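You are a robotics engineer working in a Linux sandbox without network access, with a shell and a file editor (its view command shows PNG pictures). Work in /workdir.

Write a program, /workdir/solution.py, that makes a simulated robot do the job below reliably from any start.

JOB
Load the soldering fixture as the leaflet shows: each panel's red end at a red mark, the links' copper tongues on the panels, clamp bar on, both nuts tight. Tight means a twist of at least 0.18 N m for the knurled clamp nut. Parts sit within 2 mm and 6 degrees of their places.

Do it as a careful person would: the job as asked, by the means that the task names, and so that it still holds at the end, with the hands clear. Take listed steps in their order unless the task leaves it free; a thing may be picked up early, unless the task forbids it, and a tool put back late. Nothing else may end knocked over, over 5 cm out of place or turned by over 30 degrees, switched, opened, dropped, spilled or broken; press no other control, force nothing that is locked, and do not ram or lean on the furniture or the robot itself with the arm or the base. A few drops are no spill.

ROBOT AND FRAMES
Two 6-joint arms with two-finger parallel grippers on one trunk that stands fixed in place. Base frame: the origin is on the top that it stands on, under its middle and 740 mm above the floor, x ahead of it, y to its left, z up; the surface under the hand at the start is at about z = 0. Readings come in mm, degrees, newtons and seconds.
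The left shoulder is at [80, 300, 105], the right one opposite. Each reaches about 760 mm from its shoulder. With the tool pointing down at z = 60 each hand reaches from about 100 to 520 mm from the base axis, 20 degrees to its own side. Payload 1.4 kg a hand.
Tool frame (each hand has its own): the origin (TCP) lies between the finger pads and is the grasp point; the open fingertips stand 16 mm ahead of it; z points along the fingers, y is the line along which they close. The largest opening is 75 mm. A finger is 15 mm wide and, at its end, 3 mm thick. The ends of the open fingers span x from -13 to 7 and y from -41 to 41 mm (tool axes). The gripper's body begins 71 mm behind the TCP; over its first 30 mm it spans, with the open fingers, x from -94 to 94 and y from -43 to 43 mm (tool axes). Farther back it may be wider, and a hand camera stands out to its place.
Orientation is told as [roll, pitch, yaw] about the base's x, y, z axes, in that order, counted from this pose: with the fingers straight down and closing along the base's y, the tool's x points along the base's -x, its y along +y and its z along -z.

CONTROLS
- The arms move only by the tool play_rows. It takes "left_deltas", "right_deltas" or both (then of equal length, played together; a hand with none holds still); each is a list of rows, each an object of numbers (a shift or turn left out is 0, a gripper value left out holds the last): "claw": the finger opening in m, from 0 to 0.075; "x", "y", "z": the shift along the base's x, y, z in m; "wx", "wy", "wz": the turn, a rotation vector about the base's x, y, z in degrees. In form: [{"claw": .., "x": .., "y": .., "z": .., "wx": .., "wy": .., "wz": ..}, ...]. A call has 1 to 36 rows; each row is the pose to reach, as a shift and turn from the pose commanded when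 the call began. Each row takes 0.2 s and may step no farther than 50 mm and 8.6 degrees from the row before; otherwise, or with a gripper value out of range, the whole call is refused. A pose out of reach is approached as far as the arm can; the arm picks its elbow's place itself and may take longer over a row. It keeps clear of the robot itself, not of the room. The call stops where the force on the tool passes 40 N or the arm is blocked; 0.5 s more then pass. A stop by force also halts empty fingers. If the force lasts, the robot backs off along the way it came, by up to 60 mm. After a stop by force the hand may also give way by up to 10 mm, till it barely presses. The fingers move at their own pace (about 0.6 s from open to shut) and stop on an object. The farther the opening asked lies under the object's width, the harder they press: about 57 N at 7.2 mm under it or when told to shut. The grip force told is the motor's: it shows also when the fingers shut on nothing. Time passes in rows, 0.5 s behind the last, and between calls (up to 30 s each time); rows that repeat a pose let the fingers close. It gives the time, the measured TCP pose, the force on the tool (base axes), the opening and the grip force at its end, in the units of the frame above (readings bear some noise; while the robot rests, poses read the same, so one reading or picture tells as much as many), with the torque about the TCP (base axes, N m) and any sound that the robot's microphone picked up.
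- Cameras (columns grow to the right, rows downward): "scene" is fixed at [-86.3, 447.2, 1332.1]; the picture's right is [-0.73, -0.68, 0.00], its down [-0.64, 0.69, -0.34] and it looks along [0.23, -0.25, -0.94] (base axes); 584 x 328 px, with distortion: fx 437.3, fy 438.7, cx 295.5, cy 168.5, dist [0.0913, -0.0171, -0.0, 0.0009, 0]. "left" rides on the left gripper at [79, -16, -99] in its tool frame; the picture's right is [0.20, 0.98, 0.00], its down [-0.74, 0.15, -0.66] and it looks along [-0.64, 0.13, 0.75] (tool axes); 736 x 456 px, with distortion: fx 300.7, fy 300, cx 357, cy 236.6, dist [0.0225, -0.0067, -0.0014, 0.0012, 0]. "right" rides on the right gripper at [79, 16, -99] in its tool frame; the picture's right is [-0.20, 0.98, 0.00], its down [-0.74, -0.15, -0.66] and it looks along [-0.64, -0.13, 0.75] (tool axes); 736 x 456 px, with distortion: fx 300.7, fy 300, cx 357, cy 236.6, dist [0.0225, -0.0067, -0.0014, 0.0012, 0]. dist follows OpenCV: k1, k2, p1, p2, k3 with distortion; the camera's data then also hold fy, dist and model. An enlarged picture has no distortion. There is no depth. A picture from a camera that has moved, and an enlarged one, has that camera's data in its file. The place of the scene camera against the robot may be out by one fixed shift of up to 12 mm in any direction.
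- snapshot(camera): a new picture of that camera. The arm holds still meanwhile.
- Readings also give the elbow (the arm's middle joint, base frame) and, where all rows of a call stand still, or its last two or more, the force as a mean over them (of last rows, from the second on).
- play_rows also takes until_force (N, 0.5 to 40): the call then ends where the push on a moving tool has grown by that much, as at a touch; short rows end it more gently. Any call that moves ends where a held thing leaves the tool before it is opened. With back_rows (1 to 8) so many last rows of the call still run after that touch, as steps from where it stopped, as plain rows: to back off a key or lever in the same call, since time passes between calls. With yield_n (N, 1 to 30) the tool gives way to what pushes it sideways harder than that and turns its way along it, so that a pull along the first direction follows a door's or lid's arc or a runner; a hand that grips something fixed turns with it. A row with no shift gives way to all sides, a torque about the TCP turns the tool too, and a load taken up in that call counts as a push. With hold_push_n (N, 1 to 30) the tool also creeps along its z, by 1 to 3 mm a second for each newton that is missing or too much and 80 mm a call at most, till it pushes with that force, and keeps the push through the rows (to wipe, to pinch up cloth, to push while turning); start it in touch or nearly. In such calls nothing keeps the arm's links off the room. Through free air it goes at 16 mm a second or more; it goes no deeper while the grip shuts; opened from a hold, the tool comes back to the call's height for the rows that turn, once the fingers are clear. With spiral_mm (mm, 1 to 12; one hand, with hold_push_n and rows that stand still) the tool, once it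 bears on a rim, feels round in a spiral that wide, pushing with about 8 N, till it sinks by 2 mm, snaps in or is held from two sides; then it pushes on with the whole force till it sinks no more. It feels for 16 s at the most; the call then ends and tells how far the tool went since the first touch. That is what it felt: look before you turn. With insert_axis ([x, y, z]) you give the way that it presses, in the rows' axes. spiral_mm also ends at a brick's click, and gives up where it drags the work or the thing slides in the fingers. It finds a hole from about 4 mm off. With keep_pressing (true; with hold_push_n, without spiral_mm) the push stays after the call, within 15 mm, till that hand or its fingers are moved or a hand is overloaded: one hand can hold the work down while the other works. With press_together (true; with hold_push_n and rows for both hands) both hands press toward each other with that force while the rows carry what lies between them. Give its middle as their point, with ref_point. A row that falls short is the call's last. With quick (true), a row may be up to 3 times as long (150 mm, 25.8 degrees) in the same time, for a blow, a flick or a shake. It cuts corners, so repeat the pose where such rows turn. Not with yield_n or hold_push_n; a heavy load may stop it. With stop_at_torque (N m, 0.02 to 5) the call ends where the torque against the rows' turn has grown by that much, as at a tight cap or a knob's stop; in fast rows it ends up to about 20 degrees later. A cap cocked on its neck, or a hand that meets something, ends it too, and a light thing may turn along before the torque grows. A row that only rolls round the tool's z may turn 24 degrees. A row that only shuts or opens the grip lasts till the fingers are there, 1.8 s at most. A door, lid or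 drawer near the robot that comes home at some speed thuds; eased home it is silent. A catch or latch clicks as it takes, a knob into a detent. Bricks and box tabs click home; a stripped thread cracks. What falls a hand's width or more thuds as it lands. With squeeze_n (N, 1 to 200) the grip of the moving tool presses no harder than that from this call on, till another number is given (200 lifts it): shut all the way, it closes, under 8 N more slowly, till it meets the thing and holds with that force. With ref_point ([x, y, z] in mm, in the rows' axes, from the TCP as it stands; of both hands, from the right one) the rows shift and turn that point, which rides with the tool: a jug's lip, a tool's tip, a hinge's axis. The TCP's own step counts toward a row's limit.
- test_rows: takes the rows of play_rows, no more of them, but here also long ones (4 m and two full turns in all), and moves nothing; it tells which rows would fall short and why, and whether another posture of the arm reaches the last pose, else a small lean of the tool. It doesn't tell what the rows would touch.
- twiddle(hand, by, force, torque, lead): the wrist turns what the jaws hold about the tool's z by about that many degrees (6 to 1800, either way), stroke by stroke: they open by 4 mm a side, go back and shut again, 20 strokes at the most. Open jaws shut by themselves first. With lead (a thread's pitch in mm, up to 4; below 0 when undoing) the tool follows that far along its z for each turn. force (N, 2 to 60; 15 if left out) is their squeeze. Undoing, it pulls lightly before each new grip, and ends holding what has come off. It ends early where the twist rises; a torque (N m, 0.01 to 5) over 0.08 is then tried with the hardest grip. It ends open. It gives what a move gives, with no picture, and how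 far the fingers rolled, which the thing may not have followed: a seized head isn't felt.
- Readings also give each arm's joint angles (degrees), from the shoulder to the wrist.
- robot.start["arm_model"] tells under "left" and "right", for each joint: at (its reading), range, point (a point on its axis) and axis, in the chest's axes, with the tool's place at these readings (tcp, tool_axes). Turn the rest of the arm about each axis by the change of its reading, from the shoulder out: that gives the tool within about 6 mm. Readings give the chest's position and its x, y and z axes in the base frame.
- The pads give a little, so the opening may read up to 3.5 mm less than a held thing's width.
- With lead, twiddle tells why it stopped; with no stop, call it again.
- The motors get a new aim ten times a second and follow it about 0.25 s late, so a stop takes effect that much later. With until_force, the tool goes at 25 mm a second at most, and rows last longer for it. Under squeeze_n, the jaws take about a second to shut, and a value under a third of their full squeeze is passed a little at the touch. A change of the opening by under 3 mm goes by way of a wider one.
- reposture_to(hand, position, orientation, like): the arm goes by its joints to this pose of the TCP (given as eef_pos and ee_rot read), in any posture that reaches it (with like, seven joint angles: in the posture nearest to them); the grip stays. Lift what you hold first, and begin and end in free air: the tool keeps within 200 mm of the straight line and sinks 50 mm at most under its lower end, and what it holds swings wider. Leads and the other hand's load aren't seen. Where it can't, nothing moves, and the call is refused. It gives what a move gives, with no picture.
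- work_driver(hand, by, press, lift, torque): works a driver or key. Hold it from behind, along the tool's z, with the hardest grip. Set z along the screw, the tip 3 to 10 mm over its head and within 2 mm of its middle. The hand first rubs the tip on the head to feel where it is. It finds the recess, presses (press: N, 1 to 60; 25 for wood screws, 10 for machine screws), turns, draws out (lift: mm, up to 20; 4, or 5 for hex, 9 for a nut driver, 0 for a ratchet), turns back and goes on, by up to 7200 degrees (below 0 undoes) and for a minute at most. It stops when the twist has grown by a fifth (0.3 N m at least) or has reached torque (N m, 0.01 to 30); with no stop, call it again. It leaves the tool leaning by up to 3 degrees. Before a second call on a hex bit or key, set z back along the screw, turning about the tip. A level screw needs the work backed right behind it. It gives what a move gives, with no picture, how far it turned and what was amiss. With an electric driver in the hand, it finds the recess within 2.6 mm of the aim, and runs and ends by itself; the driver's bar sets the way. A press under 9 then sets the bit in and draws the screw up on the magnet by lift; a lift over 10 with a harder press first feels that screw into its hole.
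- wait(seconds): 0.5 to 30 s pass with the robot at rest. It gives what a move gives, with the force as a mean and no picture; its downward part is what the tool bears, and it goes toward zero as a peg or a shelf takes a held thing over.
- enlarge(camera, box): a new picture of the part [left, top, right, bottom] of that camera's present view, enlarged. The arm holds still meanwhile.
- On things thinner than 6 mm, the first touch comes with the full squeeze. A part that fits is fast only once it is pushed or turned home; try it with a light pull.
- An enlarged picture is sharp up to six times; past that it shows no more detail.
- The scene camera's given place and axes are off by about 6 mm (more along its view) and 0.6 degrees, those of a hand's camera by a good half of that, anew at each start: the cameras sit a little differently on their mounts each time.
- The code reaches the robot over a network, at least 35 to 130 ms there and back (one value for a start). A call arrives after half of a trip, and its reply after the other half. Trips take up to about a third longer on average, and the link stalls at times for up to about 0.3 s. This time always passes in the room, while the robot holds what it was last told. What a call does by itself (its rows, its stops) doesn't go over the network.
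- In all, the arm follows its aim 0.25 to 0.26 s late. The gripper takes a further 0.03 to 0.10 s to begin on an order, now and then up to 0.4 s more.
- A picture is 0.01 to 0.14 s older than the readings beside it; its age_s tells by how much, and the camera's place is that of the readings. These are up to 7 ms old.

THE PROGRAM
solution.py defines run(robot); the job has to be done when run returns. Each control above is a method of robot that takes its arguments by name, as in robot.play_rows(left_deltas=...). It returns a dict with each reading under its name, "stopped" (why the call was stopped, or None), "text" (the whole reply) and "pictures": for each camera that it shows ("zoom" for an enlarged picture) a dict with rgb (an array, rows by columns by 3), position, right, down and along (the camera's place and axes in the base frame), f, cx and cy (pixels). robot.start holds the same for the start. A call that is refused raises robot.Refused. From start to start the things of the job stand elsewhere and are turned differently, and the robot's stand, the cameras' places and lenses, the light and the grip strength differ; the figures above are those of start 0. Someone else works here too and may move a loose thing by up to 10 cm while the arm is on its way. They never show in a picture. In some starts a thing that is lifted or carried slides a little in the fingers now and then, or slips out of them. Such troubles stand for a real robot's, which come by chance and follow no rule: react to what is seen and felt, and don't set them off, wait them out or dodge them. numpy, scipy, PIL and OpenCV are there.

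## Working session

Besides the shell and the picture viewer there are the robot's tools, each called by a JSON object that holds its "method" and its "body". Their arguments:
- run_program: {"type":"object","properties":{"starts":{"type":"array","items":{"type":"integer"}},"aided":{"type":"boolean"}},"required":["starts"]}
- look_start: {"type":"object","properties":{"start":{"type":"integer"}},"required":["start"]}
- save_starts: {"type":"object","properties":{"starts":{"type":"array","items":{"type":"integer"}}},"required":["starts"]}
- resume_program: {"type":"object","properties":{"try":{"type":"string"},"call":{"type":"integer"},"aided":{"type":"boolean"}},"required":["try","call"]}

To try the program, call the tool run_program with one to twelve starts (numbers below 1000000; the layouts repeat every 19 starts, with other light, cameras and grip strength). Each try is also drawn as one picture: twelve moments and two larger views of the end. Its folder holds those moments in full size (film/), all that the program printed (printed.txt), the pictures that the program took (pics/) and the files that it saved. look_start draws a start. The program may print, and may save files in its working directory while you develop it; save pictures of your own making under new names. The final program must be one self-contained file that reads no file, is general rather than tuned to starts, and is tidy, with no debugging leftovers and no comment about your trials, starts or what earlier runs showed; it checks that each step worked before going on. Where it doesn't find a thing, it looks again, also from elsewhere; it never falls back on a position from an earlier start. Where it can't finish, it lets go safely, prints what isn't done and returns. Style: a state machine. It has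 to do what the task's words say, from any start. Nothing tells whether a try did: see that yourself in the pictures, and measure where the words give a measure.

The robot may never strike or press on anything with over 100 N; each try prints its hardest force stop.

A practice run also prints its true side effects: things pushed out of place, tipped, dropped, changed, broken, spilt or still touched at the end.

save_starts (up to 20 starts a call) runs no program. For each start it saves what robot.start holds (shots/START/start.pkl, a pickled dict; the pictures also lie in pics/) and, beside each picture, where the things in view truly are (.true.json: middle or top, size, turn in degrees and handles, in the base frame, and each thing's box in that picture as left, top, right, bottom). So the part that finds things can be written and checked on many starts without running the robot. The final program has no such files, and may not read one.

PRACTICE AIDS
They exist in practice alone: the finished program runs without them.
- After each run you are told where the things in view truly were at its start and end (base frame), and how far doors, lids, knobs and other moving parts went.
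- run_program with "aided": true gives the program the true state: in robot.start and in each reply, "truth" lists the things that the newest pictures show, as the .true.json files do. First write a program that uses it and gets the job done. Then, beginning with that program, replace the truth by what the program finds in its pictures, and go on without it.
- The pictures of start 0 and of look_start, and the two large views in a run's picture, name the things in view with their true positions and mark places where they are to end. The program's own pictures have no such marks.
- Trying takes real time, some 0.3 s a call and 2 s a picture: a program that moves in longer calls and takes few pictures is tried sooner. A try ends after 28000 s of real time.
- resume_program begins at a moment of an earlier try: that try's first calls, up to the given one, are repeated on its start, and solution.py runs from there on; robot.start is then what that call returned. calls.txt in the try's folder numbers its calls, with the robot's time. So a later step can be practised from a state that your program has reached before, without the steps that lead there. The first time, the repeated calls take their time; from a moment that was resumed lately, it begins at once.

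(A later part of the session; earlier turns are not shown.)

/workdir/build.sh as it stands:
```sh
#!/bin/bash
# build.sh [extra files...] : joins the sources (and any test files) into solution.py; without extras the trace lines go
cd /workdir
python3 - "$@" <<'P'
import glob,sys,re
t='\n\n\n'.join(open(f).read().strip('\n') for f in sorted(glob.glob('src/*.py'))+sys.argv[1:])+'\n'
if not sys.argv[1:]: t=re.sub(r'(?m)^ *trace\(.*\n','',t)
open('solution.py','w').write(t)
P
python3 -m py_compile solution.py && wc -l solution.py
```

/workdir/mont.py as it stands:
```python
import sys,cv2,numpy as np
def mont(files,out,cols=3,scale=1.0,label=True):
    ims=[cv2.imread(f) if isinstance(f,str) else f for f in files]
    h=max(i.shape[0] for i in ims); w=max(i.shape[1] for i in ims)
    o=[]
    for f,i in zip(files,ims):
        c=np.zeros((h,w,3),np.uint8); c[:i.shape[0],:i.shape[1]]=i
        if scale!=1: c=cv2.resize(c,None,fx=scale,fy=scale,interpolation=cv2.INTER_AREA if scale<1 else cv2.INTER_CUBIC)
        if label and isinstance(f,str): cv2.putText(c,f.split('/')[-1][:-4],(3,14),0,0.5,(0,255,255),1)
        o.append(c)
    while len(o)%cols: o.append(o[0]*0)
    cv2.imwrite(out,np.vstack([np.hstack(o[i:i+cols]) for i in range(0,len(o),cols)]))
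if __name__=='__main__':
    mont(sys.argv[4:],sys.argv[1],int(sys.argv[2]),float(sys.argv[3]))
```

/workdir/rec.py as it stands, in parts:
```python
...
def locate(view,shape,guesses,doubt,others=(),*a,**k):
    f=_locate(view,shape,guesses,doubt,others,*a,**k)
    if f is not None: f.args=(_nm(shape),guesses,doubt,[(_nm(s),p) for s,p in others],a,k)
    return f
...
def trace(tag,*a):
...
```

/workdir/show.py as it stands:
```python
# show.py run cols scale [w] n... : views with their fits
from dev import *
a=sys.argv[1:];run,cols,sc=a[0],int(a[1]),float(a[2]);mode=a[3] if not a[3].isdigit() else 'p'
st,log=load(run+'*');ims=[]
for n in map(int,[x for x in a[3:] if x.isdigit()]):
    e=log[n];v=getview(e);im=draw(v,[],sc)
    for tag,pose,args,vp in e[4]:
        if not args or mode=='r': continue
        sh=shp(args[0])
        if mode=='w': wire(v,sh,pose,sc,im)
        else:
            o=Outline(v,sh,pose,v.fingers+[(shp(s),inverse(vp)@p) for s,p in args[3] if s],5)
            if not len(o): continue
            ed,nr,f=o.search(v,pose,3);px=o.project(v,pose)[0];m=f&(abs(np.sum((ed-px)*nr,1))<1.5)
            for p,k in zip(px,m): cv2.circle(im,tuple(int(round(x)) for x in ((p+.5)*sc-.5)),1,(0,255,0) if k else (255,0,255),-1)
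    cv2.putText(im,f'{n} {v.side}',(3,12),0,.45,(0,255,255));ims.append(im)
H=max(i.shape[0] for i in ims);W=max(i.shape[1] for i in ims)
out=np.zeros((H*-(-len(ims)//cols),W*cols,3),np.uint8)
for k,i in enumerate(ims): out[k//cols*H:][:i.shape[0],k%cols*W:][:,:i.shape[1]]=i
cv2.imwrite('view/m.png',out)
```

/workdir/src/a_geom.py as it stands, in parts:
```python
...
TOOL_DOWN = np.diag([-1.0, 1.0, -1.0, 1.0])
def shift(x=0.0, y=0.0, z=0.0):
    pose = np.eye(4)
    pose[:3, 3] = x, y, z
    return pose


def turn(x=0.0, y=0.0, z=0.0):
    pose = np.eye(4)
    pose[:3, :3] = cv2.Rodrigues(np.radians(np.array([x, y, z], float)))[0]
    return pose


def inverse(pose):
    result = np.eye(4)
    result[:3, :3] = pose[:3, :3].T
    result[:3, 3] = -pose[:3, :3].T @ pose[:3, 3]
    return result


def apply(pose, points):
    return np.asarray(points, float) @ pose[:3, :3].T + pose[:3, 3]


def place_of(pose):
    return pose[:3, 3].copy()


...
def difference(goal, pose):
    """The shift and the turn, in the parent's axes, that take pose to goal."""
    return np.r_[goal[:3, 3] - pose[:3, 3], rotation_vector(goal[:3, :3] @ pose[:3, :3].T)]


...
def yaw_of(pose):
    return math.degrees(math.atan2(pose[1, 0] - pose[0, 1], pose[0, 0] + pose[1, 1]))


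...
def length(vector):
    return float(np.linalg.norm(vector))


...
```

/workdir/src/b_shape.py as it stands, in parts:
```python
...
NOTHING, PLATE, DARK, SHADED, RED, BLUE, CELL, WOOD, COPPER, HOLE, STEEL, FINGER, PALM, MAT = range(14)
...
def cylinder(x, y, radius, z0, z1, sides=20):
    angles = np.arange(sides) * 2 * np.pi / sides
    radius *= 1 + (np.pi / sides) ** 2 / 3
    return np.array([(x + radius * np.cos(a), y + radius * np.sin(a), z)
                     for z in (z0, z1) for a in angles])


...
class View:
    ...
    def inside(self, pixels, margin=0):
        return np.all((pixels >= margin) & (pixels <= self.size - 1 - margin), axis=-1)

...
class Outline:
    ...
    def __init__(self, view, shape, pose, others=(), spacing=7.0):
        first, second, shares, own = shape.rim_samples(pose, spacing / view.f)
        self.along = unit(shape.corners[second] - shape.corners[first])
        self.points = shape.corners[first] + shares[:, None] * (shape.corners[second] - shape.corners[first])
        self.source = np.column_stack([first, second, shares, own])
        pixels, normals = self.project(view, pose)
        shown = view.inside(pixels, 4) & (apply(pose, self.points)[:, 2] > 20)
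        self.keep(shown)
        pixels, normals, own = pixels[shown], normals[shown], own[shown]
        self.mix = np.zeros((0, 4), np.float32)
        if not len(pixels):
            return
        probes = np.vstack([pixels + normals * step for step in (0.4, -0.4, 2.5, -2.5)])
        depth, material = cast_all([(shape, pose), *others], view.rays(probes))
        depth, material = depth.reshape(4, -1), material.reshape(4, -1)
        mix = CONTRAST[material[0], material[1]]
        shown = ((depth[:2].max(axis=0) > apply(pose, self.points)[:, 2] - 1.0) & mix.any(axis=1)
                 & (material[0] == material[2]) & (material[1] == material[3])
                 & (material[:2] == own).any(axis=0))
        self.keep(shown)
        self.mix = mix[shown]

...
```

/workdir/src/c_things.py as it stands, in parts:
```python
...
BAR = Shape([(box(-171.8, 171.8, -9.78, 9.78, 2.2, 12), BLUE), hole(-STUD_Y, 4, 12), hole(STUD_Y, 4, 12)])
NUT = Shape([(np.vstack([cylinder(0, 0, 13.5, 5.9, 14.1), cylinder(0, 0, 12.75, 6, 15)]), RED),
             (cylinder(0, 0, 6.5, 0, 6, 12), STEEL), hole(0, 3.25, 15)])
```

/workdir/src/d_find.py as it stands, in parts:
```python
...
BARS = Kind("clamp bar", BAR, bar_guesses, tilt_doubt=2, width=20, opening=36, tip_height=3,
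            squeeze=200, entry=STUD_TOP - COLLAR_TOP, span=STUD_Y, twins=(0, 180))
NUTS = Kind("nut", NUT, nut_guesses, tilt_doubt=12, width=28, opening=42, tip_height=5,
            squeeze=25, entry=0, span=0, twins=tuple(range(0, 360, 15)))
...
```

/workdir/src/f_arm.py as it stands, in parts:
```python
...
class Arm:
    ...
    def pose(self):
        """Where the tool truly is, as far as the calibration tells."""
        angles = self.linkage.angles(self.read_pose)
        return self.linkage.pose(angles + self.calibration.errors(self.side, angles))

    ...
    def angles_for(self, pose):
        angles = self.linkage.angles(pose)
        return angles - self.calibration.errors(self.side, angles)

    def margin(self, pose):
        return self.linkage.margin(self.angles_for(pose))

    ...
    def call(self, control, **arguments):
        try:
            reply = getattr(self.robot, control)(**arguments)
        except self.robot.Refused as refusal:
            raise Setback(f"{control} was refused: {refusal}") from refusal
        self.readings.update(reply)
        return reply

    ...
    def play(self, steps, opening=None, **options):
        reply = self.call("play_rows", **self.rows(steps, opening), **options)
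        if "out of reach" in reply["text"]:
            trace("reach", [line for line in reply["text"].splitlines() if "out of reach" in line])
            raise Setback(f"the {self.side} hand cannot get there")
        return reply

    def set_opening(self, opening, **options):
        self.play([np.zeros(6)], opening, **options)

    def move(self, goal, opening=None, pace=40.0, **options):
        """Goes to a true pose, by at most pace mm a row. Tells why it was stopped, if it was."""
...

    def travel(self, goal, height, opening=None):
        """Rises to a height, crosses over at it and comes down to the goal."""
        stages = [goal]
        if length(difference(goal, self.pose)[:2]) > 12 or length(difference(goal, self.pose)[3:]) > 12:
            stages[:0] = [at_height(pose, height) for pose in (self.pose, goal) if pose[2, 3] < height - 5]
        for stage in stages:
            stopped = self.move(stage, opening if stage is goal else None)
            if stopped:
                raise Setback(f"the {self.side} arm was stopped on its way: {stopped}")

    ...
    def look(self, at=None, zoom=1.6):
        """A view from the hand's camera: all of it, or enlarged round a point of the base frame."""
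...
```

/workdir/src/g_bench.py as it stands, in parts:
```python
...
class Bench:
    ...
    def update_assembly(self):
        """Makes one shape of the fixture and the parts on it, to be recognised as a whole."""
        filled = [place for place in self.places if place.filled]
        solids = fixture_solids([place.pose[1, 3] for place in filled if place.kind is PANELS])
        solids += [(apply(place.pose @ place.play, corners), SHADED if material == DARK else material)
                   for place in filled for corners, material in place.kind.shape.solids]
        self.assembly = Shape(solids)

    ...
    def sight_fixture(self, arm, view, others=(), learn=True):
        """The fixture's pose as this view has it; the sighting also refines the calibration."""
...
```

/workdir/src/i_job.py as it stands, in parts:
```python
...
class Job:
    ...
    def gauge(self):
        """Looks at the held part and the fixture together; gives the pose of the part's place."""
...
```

{"method": "resume_program", "body": {"try": "011_start0", "call": 264, "aided": true}}

```text
start 0: the program ran to its end; ended at 381 s after 60 calls; force stops 0; side effects: sf nut1 is still touched; picture: runs/015_start0/film.png
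truly, at the start (base frame, mm): red-tipped solar panel middle [200.0, 389.0, 17.0], turned -91.0 degrees; red-tipped solar panel middle [198.0, 297.0, 17.0], turned 89.0 degrees; red-tipped solar panel middle [264.0, 388.0, 17.0], turned 89.0 degrees; red-tipped solar panel middle [262.0, 296.0, 17.0], turned -91.0 degrees; red-tipped solar panel middle [327.0, 341.0, 17.0], turned -91.0 degrees; tab link middle [104.0, -30.0, 11.0], turned -92.0 degrees; tab link middle [137.0, -188.0, 11.0], turned 110.0 degrees; tab link middle [289.0, -180.0, 15.0], turned -174.0 degrees; tab link middle [306.0, -321.0, 15.0], turned -95.0 degrees; clamp bar middle [394.0, 85.0, 6.0], turned 93.0 degrees; knurled clamp nut middle [369.0, -176.0, 12.0], turned 41.0 degrees; knurled clamp nut middle [352.0, -354.0, 12.0], turned 58.0 degrees; black parts tray middle [314.0, -268.0, 5.0], turned -95.0 degrees; panel rest middle [263.0, 342.0, 8.0], turned -91.0 degrees; leaflet middle [596.0, 60.0, 133.0], turned -90.0 degrees
truly, at the end (base frame, mm): red-tipped solar panel middle [262.0, 118.0, 22.0], turned -180.0 degrees; red-tipped solar panel middle [262.0, 2.0, 22.0], turned -180.0 degrees; red-tipped solar panel middle [262.0, 176.0, 22.0], turned 0.0 degrees; red-tipped solar panel middle [262.0, -56.0, 22.0], turned 0.0 degrees; red-tipped solar panel middle [262.0, 60.0, 22.0], turned 0.0 degrees; tab link middle [297.0, 147.0, 23.0], turned -90.0 degrees; tab link middle [228.0, 89.0, 23.0], turned 90.0 degrees; tab link middle [296.0, 31.0, 23.0], turned -90.0 degrees; tab link middle [228.0, -27.0, 23.0], turned 90.0 degrees; clamp bar middle [262.0, 60.0, 29.0], turned 90.0 degrees; knurled clamp nut middle [369.0, -176.0, 12.0], turned 41.0 degrees; knurled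 clamp nut middle [261.0, 491.0, 148.0], turned -24.0 degrees; panel rest middle [263.0, 342.0, 8.0], turned -91.0 degrees; black parts tray middle [314.0, -268.0, 5.0], turned -95.0 degrees
nut beside panel 1: it is not seen in the fingers
Not done: nut beside panel 1, nut beside panel 5
real s 118 cpu 16 calls 324
```

```bash
cd /workdir && grep -vE 'calib' runs/015_start0/trace.txt | cut -c1-160 | awk '!/fixture/ || /sh0.[0-7]/'; python3 show.py 015 2 1 50 57
```

```text
264 STATE SEAT
266 held v1 (262.3 59.8 61.3 y90.3 t0.3) sh1.00 n57 m57 d[-0. -0.5 0.7 0.2 -0.4 0.1]
267 bar end v2 (260.3 60.2 57.3 y90.1 t0.9) sh0.78 n61 m26 d[ 1.9 0.4 1. 0. 0.4 -0.1] [0.7 0.4 1.1 0.9 0.5 0.2]
267 seat [ 1.7 -1.1 37.1 0.1 -0.4 -0. ] 2.14 [ 1.8 -0.5 -1.9]
269 held v4 (261.3 59.8 46.7 y90.4 t0.6) sh1.00 n60 m60 d[ 0. -0. -0. -0. -0.1 0. ]
270 bar end v5 (258.7 58.1 43.1 y90.2 t1.3) sh0.76 n56 m19 d[ 0.2 0.3 0.9 0.1 0.4 -0.2] [0.7 0.4 1.1 0.9 0.5 0.2]
270 seat [-0.6 0.3 22.8 -0.2 0.2 0. ] 0.75 [-0.3 1.2 -2.6]
272 held v7 (260.9 59.9 24.6 y90.3 t1.3) sh1.00 n60 m60 d[ 0. 0.1 0.4 0.1 0.8 -0.1]
273 bar end v8 (258.3 57.3 21.4 y90.3 t1.8) sh0.93 n64 m53 d[-0.5 0.4 0.8 0.3 0.3 0.1] [0.7 0.4 1.1 0.9 0.5 0.2]
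273 seat [-1. 0.2 1.1 -0.2 0.7 -0.2] 1.59 [ 0. -0.8 -0.5]
275 held v10 (260.7 61.0 22.6 y90.3 t0.8) sh1.00 n61 m61 d[ 0. 0.1 0.3 0.1 0.3 -0.1]
276 bar end v11 (258.3 58.5 19.0 y90.2 t1.3) sh0.95 n63 m56 d[-0.4 0.4 0.6 0.1 0.3 0.1] [0.7 0.4 1.2 0.9 0.5 0.2]
276 seat [ 0.3 0.4 -1. 0.1 0.3 -0.3] 1.22 [-0.7 -0.1 -0.6]
278 STATE VERIFY
279 verify v14 (260.7 60.9 23.2 y90.4 t0.8) sh1.00 n108 m108 d[-0. 0.4 -0.7 -0.6 0.1 0. ]
279 STATE CHOOSE
279 plan nut beside panel 1 right (349.8 -358.6 -1.5 y54.5 t1.1)->(360.0 -60.0 0.0 y60.0 t0.0) lean0 False c6
279 STATE APPROACH
283   seen nut v18 (347.5 -357.8 4.6 y44.0 t1.3) sh1.00 n54 m54
283 approach [ -2.3 0.8 6.1 -0.3 2.4 -10.5]
283 STATE GRASP
285 pregrasp v20 (346.9 -357.0 4.3 y43.8 t1.2) sh1.00 n54 m54 d[ 0.1 1. -0.3 -0.3 0. -0.1]
286 at grasp [-0.4 0.3 -0.4 -0.2 -0.2 0.2] [ 0.2 -0.8 0.4]
287 closed 26.60 [ 0.2 0.3 1.2 -0.1 -0.1 0.5] [ 1.6 -0.2 2. ]
287 STATE CARRY
290 STATE SET_DOWN
291 held v26 (363.0 -56.7 15.9 y60.4 t0.5) sh0.86 n37 m25 d[ 2. 0.2 0.3 -0.4 0. 0.2]
294 STATE CHOOSE
294 plan nut beside panel 1 left (360.0 -60.0 0.0 y60.0 t0.0)->(259.7 218.4 35.0 y-29.7 t0.0) lean0 True c1
294 STATE APPROACH
298   seen nut v33 (361.3 -59.3 0.6 y30.4 t1.0) sh0.94 n51 m45
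298 approach [ 1.3 0.7 0.6 0.7 -0.7 -29.6]
298 STATE CHOOSE
298 plan nut beside panel 1 left (361.3 -59.3 0.6 y30.4 t1.0)->(259.7 218.4 35.0 y-59.7 t0.0) lean0 True c8
298 STATE APPROACH
300   seen nut v35 (361.6 -59.3 0.8 y100.8 t0.5) sh0.89 n48 m36
300 approach [0. 0. 0. 0. 0. 0.]
300 STATE GRASP
302 pregrasp v37 (361.2 -59.8 0.5 y30.8 t0.9) sh0.98 n53 m51 d[-0.3 -0.4 -0.1 0. 0.1 0.4]
303 at grasp [ 0.1 0.9 -0.6 0. 0.2 0.3] [ 6. -5.3 0.7]
304 closed 26.60 [-0.5 -0.1 0.3 -0.3 0.2 0.1] [-2.1 2.3 -0.3]
304 STATE CARRY
307 STATE SEAT
308 held v43 (257.6 218.1 47.4 y-59.6 t1.0) sh1.00 n39 m39 d[-0.4 -0.2 0.2 0. 1.1 -0.1]
308 seat [ 0.9 -1.9 12.5 -0.4 0.5 -0. ] 2.08 [2.7 0.1 0.9]
310 held v45 (259.9 218.3 44.0 y-59.5 t0.1) sh1.00 n41 m41 d[-0.1 -0.1 0.2 -0.1 0.2 -0.1]
310 seat [ 2.1 -0.2 9.3 -0.2 -0.4 -0.1] 2.16 [ 1. -1.2 5.7]
312 held v47 (260.1 218.5 43.6 y-59.6 t0.3) sh1.00 n42 m42 d[ 0. 0. -0. -0. 0. -0.1]
312 seat [ 2.1 -0.2 9.3 0.1 -0.8 -0.2] 2.08 [ 2.1 -2.2 13.1]
314 held v49 (259.7 218.4 43.4 y-59.7 t0.8) sh1.00 n41 m41 d[-0. 0. 0. 0.1 -0. -0.1]
314 seat [ 2. -0.1 9.2 0.4 -1.1 -0.2] 1.99 [-0.7 -0.6 16. ]
316 held v51 (261.1 218.7 41.3 y-59.6 t2.8) sh0.91 n40 m31 d[ 0.1 0.3 -0.6 -1.2 2.8 0. ]
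316 seat [ 2.9 0.9 7.5 -0.9 2. -0.2] 3.07 [-0.7 -0.7 19.4]
318 held v53 (261.2 218.8 39.5 y-59.1 t3.9) sh0.88 n36 m25 d[-0.1 0.1 -0.1 -1.3 3.6 0.1]
318 seat [ 3.5 1.9 6.4 -1.1 3. 0.2] 4.02 [ 1.5 -2.9 22.7]
320 held v55 (262.1 218.5 36.4 y-58.9 t3.4) sh0.76 n34 m10 d[ 0.5 0.5 -0.3 -1.5 3.8 0.1]
320 seat [ 5.1 3.2 4.9 -0.9 2.3 0.4] 5.98 [-1.3 -2.8 22.4]
322 fixture v57 (260.7 62.5 -2.0 y0.8 t0.5) sh0.78 n370 m160 d[ 0.8 1.7 -2. 0.5 -0. 0.3]
322 held v57 (269.0 214.6 29.2 y-59.6 t1.4) sh0.27 n10 m-44 d[ 0.6 -0.5 -1. 0.1 0.7 -0. ]
322 PRINT nut beside panel 1: it is not seen in the fingers
322 STATE RECOVER
322 STATE FINISH
324 PRINT Not done: nut beside panel 1, nut beside panel 5
324 PRINT real s 118 cpu 16 calls 324Traceback (most recent call last):
  File "/workdir/show.py", line 6, in <module>
    e=log[n];v=getview(e);im=draw(v,[],sc)
               ~~~~~~~^^^
  File "/workdir/dev.py", line 65, in getview
    p=dict(list(e[3]['pictures'].values())[0]);p['rgb']=cv2.imdecode(p['rgb'],1);v=View(p);v.side='scene'
           ~~~~~~~~~~~~~~~~~~~~~~~~~~~~~~~^^^
IndexError: list index out of range
```

```bash
cd /workdir && cat > cfg.py <<'E'
CFG=dict(resume=('015_start0',307))
def test(job,state):
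    arm=job.arm
    def g():
        home=job.gauge();e=difference(inverse(home)@arm.pose@job.held,np.eye(4));trace('seat',e,arm.force,arm.readings[arm.side+'_wrist_torque'],[t for t in arm.readings.get('truth',[]) if 'nut' in t['name']]);return home,e
    for i in range(6):
        home,e=g()
        if length(e[:2])<.6 and e[2]<13: break
        arm.move(shift(z=12)@home@inverse(job.held),pace=4)
    for z in (8,6,4.5):
        arm.move(shift(z=z)@home@inverse(job.held),pace=2);home,e=g()
    for by in (120,360,1800,1800):
        r=arm.call('twiddle',hand=arm.side,by=by,lead=1.0,torque=0.3)
        trace('twiddle',[l for l in r['text'].splitlines() if not l.startswith(('right','chest','left_j','left_el'))],r['stopped'],[k for k in r if not k.startswith(('left_','right_'))])
        v=arm.look(place_of(arm.pose@job.held));fx=job.bench.sight_fixture(arm,v,[(NUT,arm.pose@job.held)]);home=fx@job.place.pose
        f=locate(v,NUT,[arm.pose@job.held],(4,4,4,1,1,1),[(job.bench.assembly,fx)],span=5)
        trace('nut',v,f,home,'tool',difference(inverse(home)@arm.pose@TOOL_DOWN,np.eye(4)),[t for t in arm.readings.get('truth',[]) if 'nut' in t['name']])
E
./build.sh cfg.py rec.py
```

```text
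1456 solution.py
```

{"method": "resume_program", "body": {"try": "015_start0", "call": 307, "aided": true}}

```text
start 0: the program ran to its end; ended at 445 s after 23 calls; force stops 0; side effects: none; picture: runs/016_start0/film.png
truly, at the start (base frame, mm): red-tipped solar panel middle [200.0, 389.0, 17.0], turned -91.0 degrees; red-tipped solar panel middle [198.0, 297.0, 17.0], turned 89.0 degrees; red-tipped solar panel middle [264.0, 388.0, 17.0], turned 89.0 degrees; red-tipped solar panel middle [262.0, 296.0, 17.0], turned -91.0 degrees; red-tipped solar panel middle [327.0, 341.0, 17.0], turned -91.0 degrees; tab link middle [104.0, -30.0, 11.0], turned -92.0 degrees; tab link middle [137.0, -188.0, 11.0], turned 110.0 degrees; tab link middle [289.0, -180.0, 15.0], turned -174.0 degrees; tab link middle [306.0, -321.0, 15.0], turned -95.0 degrees; clamp bar middle [394.0, 85.0, 6.0], turned 93.0 degrees; knurled clamp nut middle [369.0, -176.0, 12.0], turned 41.0 degrees; knurled clamp nut middle [352.0, -354.0, 12.0], turned 58.0 degrees; black parts tray middle [314.0, -268.0, 5.0], turned -95.0 degrees; panel rest middle [263.0, 342.0, 8.0], turned -91.0 degrees; leaflet middle [596.0, 60.0, 133.0], turned -90.0 degrees
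truly, at the end (base frame, mm): red-tipped solar panel middle [262.0, 118.0, 22.0], turned -180.0 degrees; red-tipped solar panel middle [262.0, 2.0, 22.0], turned -180.0 degrees; red-tipped solar panel middle [262.0, 176.0, 22.0], turned 0.0 degrees; red-tipped solar panel middle [262.0, -56.0, 22.0], turned 0.0 degrees; red-tipped solar panel middle [262.0, 60.0, 22.0], turned 0.0 degrees; tab link middle [297.0, 147.0, 23.0], turned -90.0 degrees; tab link middle [228.0, 89.0, 23.0], turned 90.0 degrees; tab link middle [296.0, 31.0, 23.0], turned -90.0 degrees; tab link middle [228.0, -27.0, 23.0], turned 90.0 degrees; clamp bar middle [261.0, 61.0, 29.0], turned 90.0 degrees; knurled clamp nut middle [369.0, -176.0, 12.0], turned 41.0 degrees; knurled clamp nut middle [262.0, 218.0, 48.0], turned -100.0 degrees; panel rest middle [263.0, 342.0, 8.0], turned -91.0 degrees; black parts tray middle [314.0, -268.0, 5.0], turned -95.0 degrees; leaflet middle [596.0, 60.0, 133.0], turned -90.0 degrees
real s 81 cpu 10 calls 330
```

```bash
cd /workdir && grep -vE 'calib|fixture|held' runs/016_start0/trace.txt | sed "s/'name': 'knurled clamp nut', //; s/'size': \[28.0, 28.0, 15.0\], //" | cut -c1-900
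```

```text
308 seat [ 0.9 -1.9 12.5 -0.4 0.5 -0. ] [2.7 0.1 0.9] [0.0, 0.07, -0.01] [{'centre': [369.0, -176.0, 12.0], 'yaw': 41.0, 'tilt': 0, 'foot_top_z': [4.0, 19.0]}, {'name': 'knurled clamp nut', 'centre': [262.0, 216.0, 54.0], 'size': [28.0, 28.0, 15.0], 'yaw': -16.0, 'tilt': 1, 'foot_top_z': [46.0, 62.0]}]
310 seat [ 0.8 -0.1 11.5 0.1 0.2 -0.2] [ 1.4 -0.7 0.9] [0.0, 0.0, 0.05] [{'centre': [369.0, -176.0, 12.0], 'yaw': 41.0, 'tilt': 0, 'foot_top_z': [4.0, 19.0]}, {'name': 'knurled clamp nut', 'centre': [264.0, 217.0, 53.0], 'size': [28.0, 28.0, 15.0], 'yaw': -16.0, 'tilt': 0, 'foot_top_z': [45.0, 60.0]}]
312 seat [ 0.1 1.2 11.8 0.3 0. -0.2] [ 0.9 -1.1 -0.7] [0.01, 0.01, 0.05] [{'centre': [369.0, -176.0, 12.0], 'yaw': 41.0, 'tilt': 0, 'foot_top_z': [4.0, 19.0]}, {'name': 'knurled clamp nut', 'centre': [264.0, 218.0, 53.0], 'size': [28.0, 28.0, 15.0], 'yaw': -16.0, 'tilt': 0, 'foot_top_z': [46.0, 61.0]}]
314 seat [ 0.1 1. 11.8 0.3 0. -0.3] [ 0.4 -1. 0. ] [0.0, -0.04, 0.05] [{'centre': [369.0, -176.0, 12.0], 'yaw': 41.0, 'tilt': 0, 'foot_top_z': [4.0, 19.0]}, {'name': 'knurled clamp nut', 'centre': [264.0, 218.0, 53.0], 'size': [28.0, 28.0, 15.0], 'yaw': -16.0, 'tilt': 0, 'foot_top_z': [46.0, 61.0]}]
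316 seat [-0.2 0.5 11.7 -0. 0.1 -0.4] [-0.2 0.4 0.5] [-0.02, -0.02, -0.01] [{'centre': [369.0, -176.0, 12.0], 'yaw': 41.0, 'tilt': 0, 'foot_top_z': [4.0, 19.0]}, {'name': 'knurled clamp nut', 'centre': [264.0, 218.0, 53.0], 'size': [28.0, 28.0, 15.0], 'yaw': -16.0, 'tilt': 0, 'foot_top_z': [46.0, 61.0]}]
318 seat [-2. -0.4 9.3 -0.1 0.1 -0.2] [ 2.8 -1.6 -0.1] [0.01, 0.03, -0.03] [{'centre': [369.0, -176.0, 12.0], 'yaw': 41.0, 'tilt': 0, 'foot_top_z': [4.0, 19.0]}, {'name': 'knurled clamp nut', 'centre': [262.0, 219.0, 51.0], 'size': [28.0, 28.0, 15.0], 'yaw': -16.0, 'tilt': 0, 'foot_top_z': [43.0, 58.0]}]
320 seat [-1.1 -1.1 7.5 -0.1 0. 0.1] [-1. -0.6 0.5] [0.09, -0.06, -0.05] [{'centre': [369.0, -176.0, 12.0], 'yaw': 41.0, 'tilt': 0, 'foot_top_z': [4.0, 19.0]}, {'name': 'knurled clamp nut', 'centre': [262.0, 218.0, 49.0], 'size': [28.0, 28.0, 15.0], 'yaw': -16.0, 'tilt': 0, 'foot_top_z': [41.0, 56.0]}]
322 seat [-1.1 -1.1 7.5 0. 0.1 0. ] [-1. 0.5 3.9] [0.05, -0.11, -0.02] [{'centre': [369.0, -176.0, 12.0], 'yaw': 41.0, 'tilt': 0, 'foot_top_z': [4.0, 19.0]}, {'name': 'knurled clamp nut', 'centre': [262.0, 218.0, 49.0], 'size': [28.0, 28.0, 15.0], 'yaw': -16.0, 'tilt': 0, 'foot_top_z': [41.0, 56.0]}]
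323   stopped twiddle the grip shut on nothing
323 twiddle ['time_s: 434.2', 'left_eef_pos: [244.1, 207.1, 56.8]', 'left_ee_rot: [-0.4, -0.1, -155.7]', 'left_force: [-0.2, 0.5, 0.4]', 'left_mean force: [-0.49, -0.1, 0.11]', 'left_wrist_torque: [0.0, 0.0, 0.01]', 'left_grip_width: 0.0', 'left_finger_force: 0.1', 'fingers rolled: 101.0', 'strokes: 3', 'stopped: the grip shut on nothing'] the grip shut on nothing ['stopped', 'text', 'time_s', 'chest position', 'chest axes', 'fingers rolled', 'strokes', 'truth', 'pictures']
324 nut v16 (239.0 205.5 38.7 y173.8 t0.2) sh0.20 n6 m-45 d[-20.6 -13.5 3.5 -0.2 -0. 173.3] tool [ -19.4 -7.7 20.8 -1.8 1.2 -155.8] [{'centre': [369.0, -176.0, 12.0], 'yaw': 41.0, 'tilt': 0, 'foot_top_z': [4.0, 19.0]}, {'name': 'knurled clamp nut', 'centre': [262.0, 218.0, 48.0], 'size': [28.0, 28.0, 15.0], 'yaw': -100.0, 'tilt': 0, 'foot_top_z': [41.0, 56.0]}]
325   stopped twiddle the jaws are shut, and hold nothing
325 twiddle ['time_s: 437.6', 'left_eef_pos: [244.1, 207.1, 56.8]', 'left_ee_rot: [-0.4, -0.1, -155.7]', 'left_force: [-0.9, -0.8, -0.7]', 'left_mean force: [-0.27, -0.21, 0.16]', 'left_wrist_torque: [0.04, 0.02, 0.02]', 'left_grip_width: 0.0', 'left_finger_force: 0.1', 'fingers rolled: 0.0', 'strokes: 0', 'stopped: the jaws are shut, and hold nothing'] the jaws are shut, and hold nothing ['stopped', 'text', 'time_s', 'chest position', 'chest axes', 'fingers rolled', 'strokes', 'truth', 'pictures']
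326 nut v18 (237.8 205.8 37.5 y173.8 t0.2) sh0.17 n5 m-48 d[-21.7 -13.2 2.3 -0.2 -0.1 173.4] tool [ -19.4 -7.7 20.8 -1.8 1.2 -155.8] [{'centre': [369.0, -176.0, 12.0], 'yaw': 41.0, 'tilt': 0, 'foot_top_z': [4.0, 19.0]}, {'name': 'knurled clamp nut', 'centre': [262.0, 218.0, 48.0], 'size': [28.0, 28.0, 15.0], 'yaw': -100.0, 'tilt': 0, 'foot_top_z': [41.0, 56.0]}]
327   stopped twiddle the jaws are shut, and hold nothing
327 twiddle ['time_s: 440.9', 'left_eef_pos: [244.1, 207.1, 56.8]', 'left_ee_rot: [-0.4, -0.1, -155.7]', 'left_force: [-1.1, -0.3, 0.6]', 'left_mean force: [-0.44, -0.4, 0.22]', 'left_wrist_torque: [0.0, 0.0, 0.02]', 'left_grip_width: 0.0', 'left_finger_force: 0.0', 'fingers rolled: 0.0', 'strokes: 0', 'stopped: the jaws are shut, and hold nothing'] the jaws are shut, and hold nothing ['stopped', 'text', 'time_s', 'chest position', 'chest axes', 'fingers rolled', 'strokes', 'truth', 'pictures']
328 nut v20 (236.3 210.7 37.9 y173.8 t0.2) sh0.10 n3 m-51 d[-23.2 -8.3 2.7 -0.3 0.1 173.4] tool [ -19.4 -7.6 20.8 -1.8 1.2 -155.8] [{'centre': [369.0, -176.0, 12.0], 'yaw': 41.0, 'tilt': 0, 'foot_top_z': [4.0, 19.0]}, {'name': 'knurled clamp nut', 'centre': [262.0, 218.0, 48.0], 'size': [28.0, 28.0, 15.0], 'yaw': -100.0, 'tilt': 0, 'foot_top_z': [41.0, 56.0]}]
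329   stopped twiddle the jaws are shut, and hold nothing
329 twiddle ['time_s: 444.4', 'left_eef_pos: [244.2, 207.1, 56.9]', 'left_ee_rot: [-0.3, -0.1, -155.7]', 'left_force: [-0.4, -0.4, 0.5]', 'left_mean force: [-0.53, -0.3, 0.06]', 'left_wrist_torque: [0.02, 0.02, 0.03]', 'left_grip_width: 0.0', 'left_finger_force: 0.0', 'fingers rolled: 0.0', 'strokes: 0', 'stopped: the jaws are shut, and hold nothing'] the jaws are shut, and hold nothing ['stopped', 'text', 'time_s', 'chest position', 'chest axes', 'fingers rolled', 'strokes', 'truth', 'pictures']
330 nut v22 (236.4 210.7 38.0 y173.8 t0.3) sh0.10 n3 m-53 d[-23.2 -8.3 2.7 -0.4 0.1 173.4] tool [ -19.3 -7.6 20.8 -1.8 1.2 -155.8] [{'centre': [369.0, -176.0, 12.0], 'yaw': 41.0, 'tilt': 0, 'foot_top_z': [4.0, 19.0]}, {'name': 'knurled clamp nut', 'centre': [262.0, 218.0, 48.0], 'size': [28.0, 28.0, 15.0], 'yaw': -100.0, 'tilt': 0, 'foot_top_z': [41.0, 56.0]}]
330 PRINT real s 81 cpu 10 calls 330
```

```bash
cd /workdir && grep -E 'fixture|held' runs/016_start0/trace.txt | cut -c1-160 | head -18; python3 show.py 016 2 1 w 14 16; cp view/m.png view/m2.png; python3 show.py 016 2 1 14 16; python3 mont.py view/m.png 1 1 view/m.png view/m2.png
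```

```text
308 fixture v0 (260.1 62.3 -1.4 y0.4 t0.5) sh0.88 n477 m349 d[-0.6 1.8 -1.4 0.5 0.2 0.1]
308 held v0 (257.6 218.1 47.5 y-59.6 t1.0) sh1.00 n38 m38 d[-0.4 -0.3 0.2 0. 1.1 -0.1]
310 fixture v2 (260.2 62.4 -1.4 y0.6 t0.5) sh0.89 n479 m357 d[-0.1 1.7 -1.4 0.5 0.1 0.2]
310 held v2 (259.1 219.2 46.3 y-59.6 t0.6) sh1.00 n42 m42 d[-0.1 -0.1 0.1 0. 0.2 -0.1]
312 fixture v4 (260.0 62.8 -0.8 y0.5 t0.4) sh0.88 n476 m342 d[-0.3 2.2 -0.8 0.4 0.1 0.1]
312 held v4 (259.7 221.0 47.2 y-59.7 t0.6) sh1.00 n41 m41 d[ 0.1 0.1 -0. 0.1 -0. -0.1]
314 fixture v6 (259.7 62.0 -1.1 y0.5 t0.4) sh0.87 n478 m340 d[-0.6 1.4 -1.1 0.4 0.2 0.1]
314 held v6 (259.3 220.1 46.7 y-59.8 t0.5) sh1.00 n41 m41 d[-0. 0. 0. 0.1 0.1 -0.1]
316 fixture v8 (260.0 62.3 -1.1 y0.6 t0.5) sh0.88 n480 m352 d[-0.3 1.6 -1.1 0.4 0.3 0.2]
316 held v8 (259.0 220.4 46.7 y-59.8 t0.5) sh1.00 n41 m41 d[ 0.1 0.1 -0.2 -0.1 0.1 -0.2]
318 fixture v10 (260.0 62.3 -1.2 y0.5 t0.6) sh0.88 n454 m328 d[-0.3 1.6 -1.2 0.5 0.3 0.1]
318 held v10 (257.4 221.4 44.5 y-59.6 t0.7) sh1.00 n43 m43 d[-0. -0.1 0.1 -0.1 -0.1 -0.1]
320 fixture v12 (260.0 61.8 -1.5 y0.5 t0.5) sh0.88 n459 m337 d[-0.3 1.1 -1.5 0.5 0.2 0.1]
320 held v12 (257.3 219.8 42.2 y-59.4 t0.5) sh1.00 n42 m42 d[-0.2 -0.1 0.1 0.2 0.1 -0.1]
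322 fixture v14 (260.2 62.0 -1.7 y0.5 t0.5) sh0.88 n457 m335 d[-0.2 1.3 -1.7 0.4 0.2 0.1]
322 held v14 (257.5 220.1 42.0 y-59.5 t0.6) sh1.00 n42 m42 d[-0. 0. -0. 0.1 0.1 -0.1]
324 fixture v16 (260.7 61.2 0.2 y0.4 t0.0) sh0.66 n420 m-18 d[ 0.4 0.5 0.2 0. -0. 0. ]
326 fixture v18 (260.6 61.2 0.2 y0.4 t0.0) sh0.65 n417 m-25 d[ 0.2 0.5 0.2 0. -0. 0. ]
```

View /workdir/view/m.png

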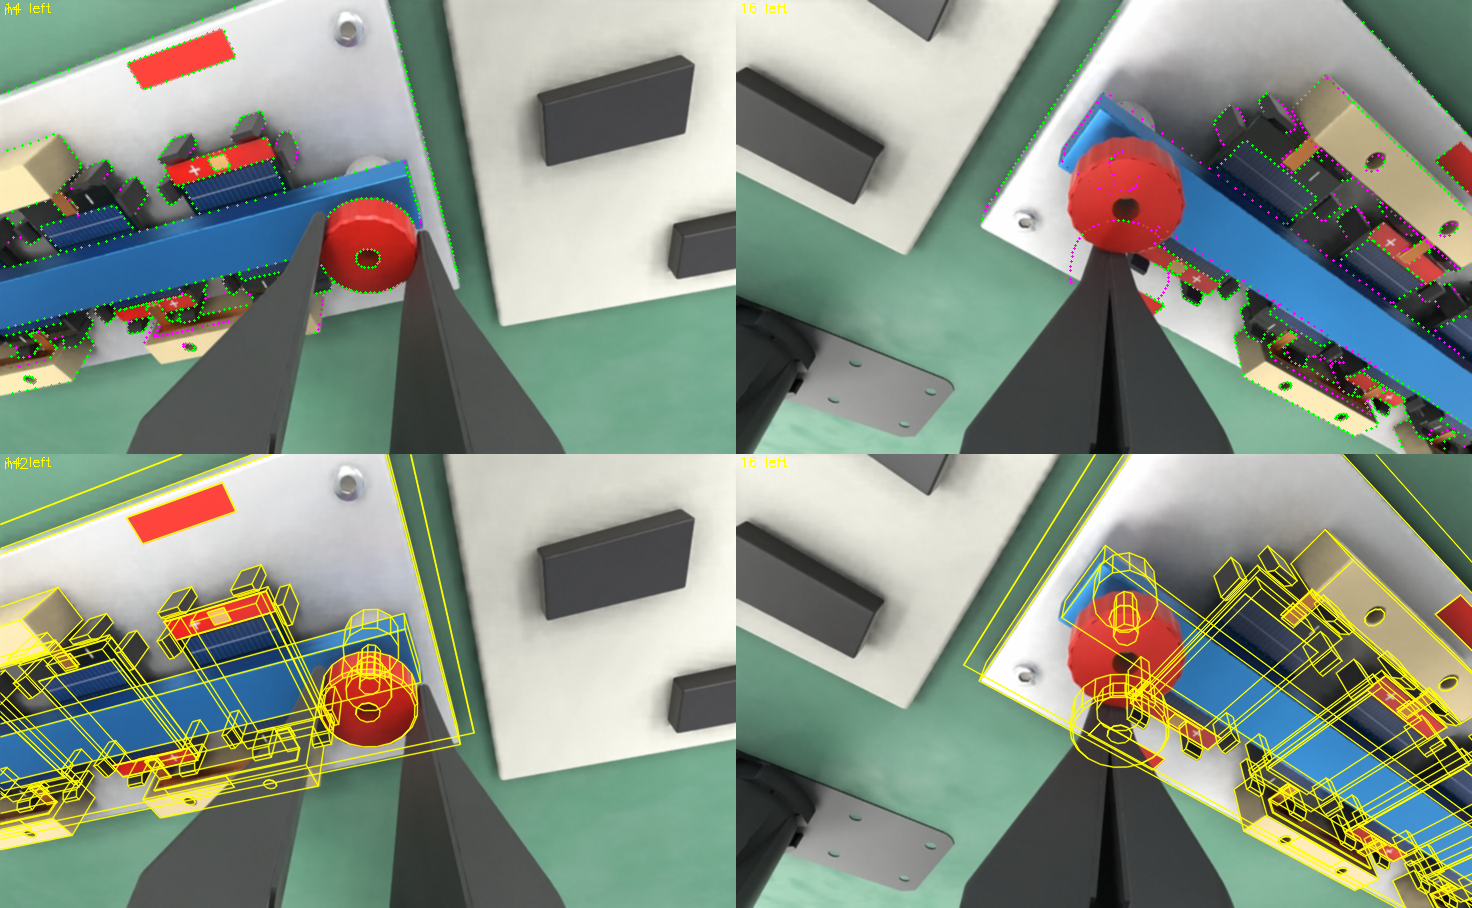

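```bash
cd /workdir && python3 - <<'P'
s=open('src/c_things.py').read()
s=s.replace("cylinder(0, 0, 13.5, 5.9, 14.1), cylinder(0, 0, 12.75, 6, 15)","cylinder(0, 0, 13.7, 5.9, 14.1), cylinder(0, 0, 12.95, 6, 15)")
open('src/c_things.py','w').write(s)
s=open('src/b_shape.py').read()
s=s.replace("shown = view.inside(pixels, 4) & (apply(pose, self.points)[:, 2] > 20)","shown = view.inside(pixels, 4) & (apply(pose, self.points)[:, 2] > 20) & (own != STEEL)")
open('src/b_shape.py','w').write(s)
s=open('src/g_bench.py').read()
s=s.replace('''        solids += [(apply(place.pose @ place.play, corners), SHADED if material == DARK else material)
                   for place in filled for corners, material in place.kind.shape.solids]
''','''        for place in filled:
            for corners, material in place.kind.shape.solids:
                look = STEEL if place.kind in (BARS, NUTS) else SHADED if material == DARK else material
                solids.append((apply(place.pose @ place.play, corners), look))
''')
open('src/g_bench.py','w').write(s)
s=open('src/f_arm.py').read()
s=s.replace('''    def travel(self''','''    def follow(self, poses, **options):
        """Goes through true poses, one a row. Tells why it was stopped, if it was."""
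        steps = [difference(self.linkage.pose(self.angles_for(pose)), self.read_pose) for pose in poses]
        return self.play(steps, **options)["stopped"]

    def travel(self''')
open('src/f_arm.py','w').write(s)
P
cat > cfg.py <<'E'
CFG=dict(resume=('015_start0',307))
def test(job,state):
    arm=job.arm
    def tr(): return [(t['centre'],t['yaw'],t['tilt']) for t in arm.readings.get('truth',[]) if 'nut' in t['name'] and t['centre'][2]>30]
    def g():
        home=job.gauge();e=difference(inverse(home)@arm.pose@job.held,np.eye(4));trace('seat',e,arm.force,tr());return home,e
    for i in range(6):
        home,e=g()
        if length(e[:2])<.8 and e[2]<12: break
        arm.move(shift(z=10.5)@home@inverse(job.held),pace=4)
    for z in (4,):
        arm.move(shift(z=z)@home@inverse(job.held),pace=2);home,e=g()
    axis=shift(*place_of(home));h=e[2]
    tool=lambda yaw,h: axis@turn(z=yaw)@shift(z=h+5+16)@TOOL_DOWN
    trace('range',[(y,round(arm.margin(tool(y,0)))) for y in range(-150,120,30)])
    y=yaw_of(arm.pose@TOOL_DOWN);y0=60
    def rd(): return difference(inverse(axis)@arm.pose@TOOL_DOWN,np.eye(4)),arm.force,arm.readings['left_wrist_torque'],arm.opening
    for k in range(16):
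        ys=np.arange(y,y0-168-1,-8)[1:]
        st=arm.follow([tool(a,h-(y-a)/360) for a in ys],stop_at_torque=0.2)
        trace('turned',*rd(),st)
        if st: break
        arm.set_opening(42)
        v=arm.look(place_of(axis));fx=job.bench.sight_fixture(arm,v,[(NUT,axis@shift(z=h))]);hm=fx@job.place.pose
        f=locate(v,NUT,[hm@shift(z=h)],(.1,.1,4,.3,.3,1),[(job.bench.assembly,fx)]);h=(inverse(hm)@f.world)[2,3]
        trace('nut',v,f,hm,tr(),place_of(hm)-place_of(axis))
        arm.follow([tool(a,h) for a in np.arange(y0-160,y0+1,8)]);y=y0
        trace('back',*rd())
        arm.set_opening(0,squeeze_n=15)
    arm.set_opening(42)
    v=arm.look(place_of(axis));trace('end',tr())
E
./build.sh cfg.py rec.py
```

```text
1477 solution.py
```

{"method": "resume_program", "body": {"try": "015_start0", "call": 307, "aided": true}}

```text
start 0: the program ran to its end; ended at 573 s after 75 calls; force stops 0; side effects: none; picture: runs/017_start0/film.png
truly, at the start (base frame, mm): red-tipped solar panel middle [200.0, 389.0, 17.0], turned -91.0 degrees; red-tipped solar panel middle [198.0, 297.0, 17.0], turned 89.0 degrees; red-tipped solar panel middle [264.0, 388.0, 17.0], turned 89.0 degrees; red-tipped solar panel middle [262.0, 296.0, 17.0], turned -91.0 degrees; red-tipped solar panel middle [327.0, 341.0, 17.0], turned -91.0 degrees; tab link middle [104.0, -30.0, 11.0], turned -92.0 degrees; tab link middle [137.0, -188.0, 11.0], turned 110.0 degrees; tab link middle [289.0, -180.0, 15.0], turned -174.0 degrees; tab link middle [306.0, -321.0, 15.0], turned -95.0 degrees; clamp bar middle [394.0, 85.0, 6.0], turned 93.0 degrees; knurled clamp nut middle [369.0, -176.0, 12.0], turned 41.0 degrees; knurled clamp nut middle [352.0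, -354.0, 12.0], turned 58.0 degrees; black parts tray middle [314.0, -268.0, 5.0], turned -95.0 degrees; panel rest middle [263.0, 342.0, 8.0], turned -91.0 degrees; leaflet middle [596.0, 60.0, 133.0], turned -90.0 degrees
truly, at the end (base frame, mm): red-tipped solar panel middle [262.0, 118.0, 22.0], turned -180.0 degrees; red-tipped solar panel middle [262.0, 2.0, 22.0], turned -180.0 degrees; red-tipped solar panel middle [262.0, 176.0, 22.0], turned 0.0 degrees; red-tipped solar panel middle [262.0, -56.0, 22.0], turned 0.0 degrees; red-tipped solar panel middle [262.0, 60.0, 22.0], turned 0.0 degrees; tab link middle [297.0, 147.0, 23.0], turned -90.0 degrees; tab link middle [228.0, 89.0, 23.0], turned 90.0 degrees; tab link middle [296.0, 31.0, 23.0], turned -90.0 degrees; tab link middle [228.0, -27.0, 23.0], turned 90.0 degrees; clamp bar middle [261.0, 61.0, 29.0], turned 90.0 degrees; knurled clamp nut middle [369.0, -176.0, 12.0], turned 41.0 degrees; knurled clamp nut middle [262.0, 218.0, 43.0], turned -40.0 degrees; panel rest middle [263.0, 342.0, 8.0], turned -91.0 degrees; black parts tray middle [314.0, -268.0, 5.0], turned -95.0 degrees; leaflet middle [596.0, 60.0, 133.0], turned -90.0 degrees
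real s 277 cpu 13 calls 382
```

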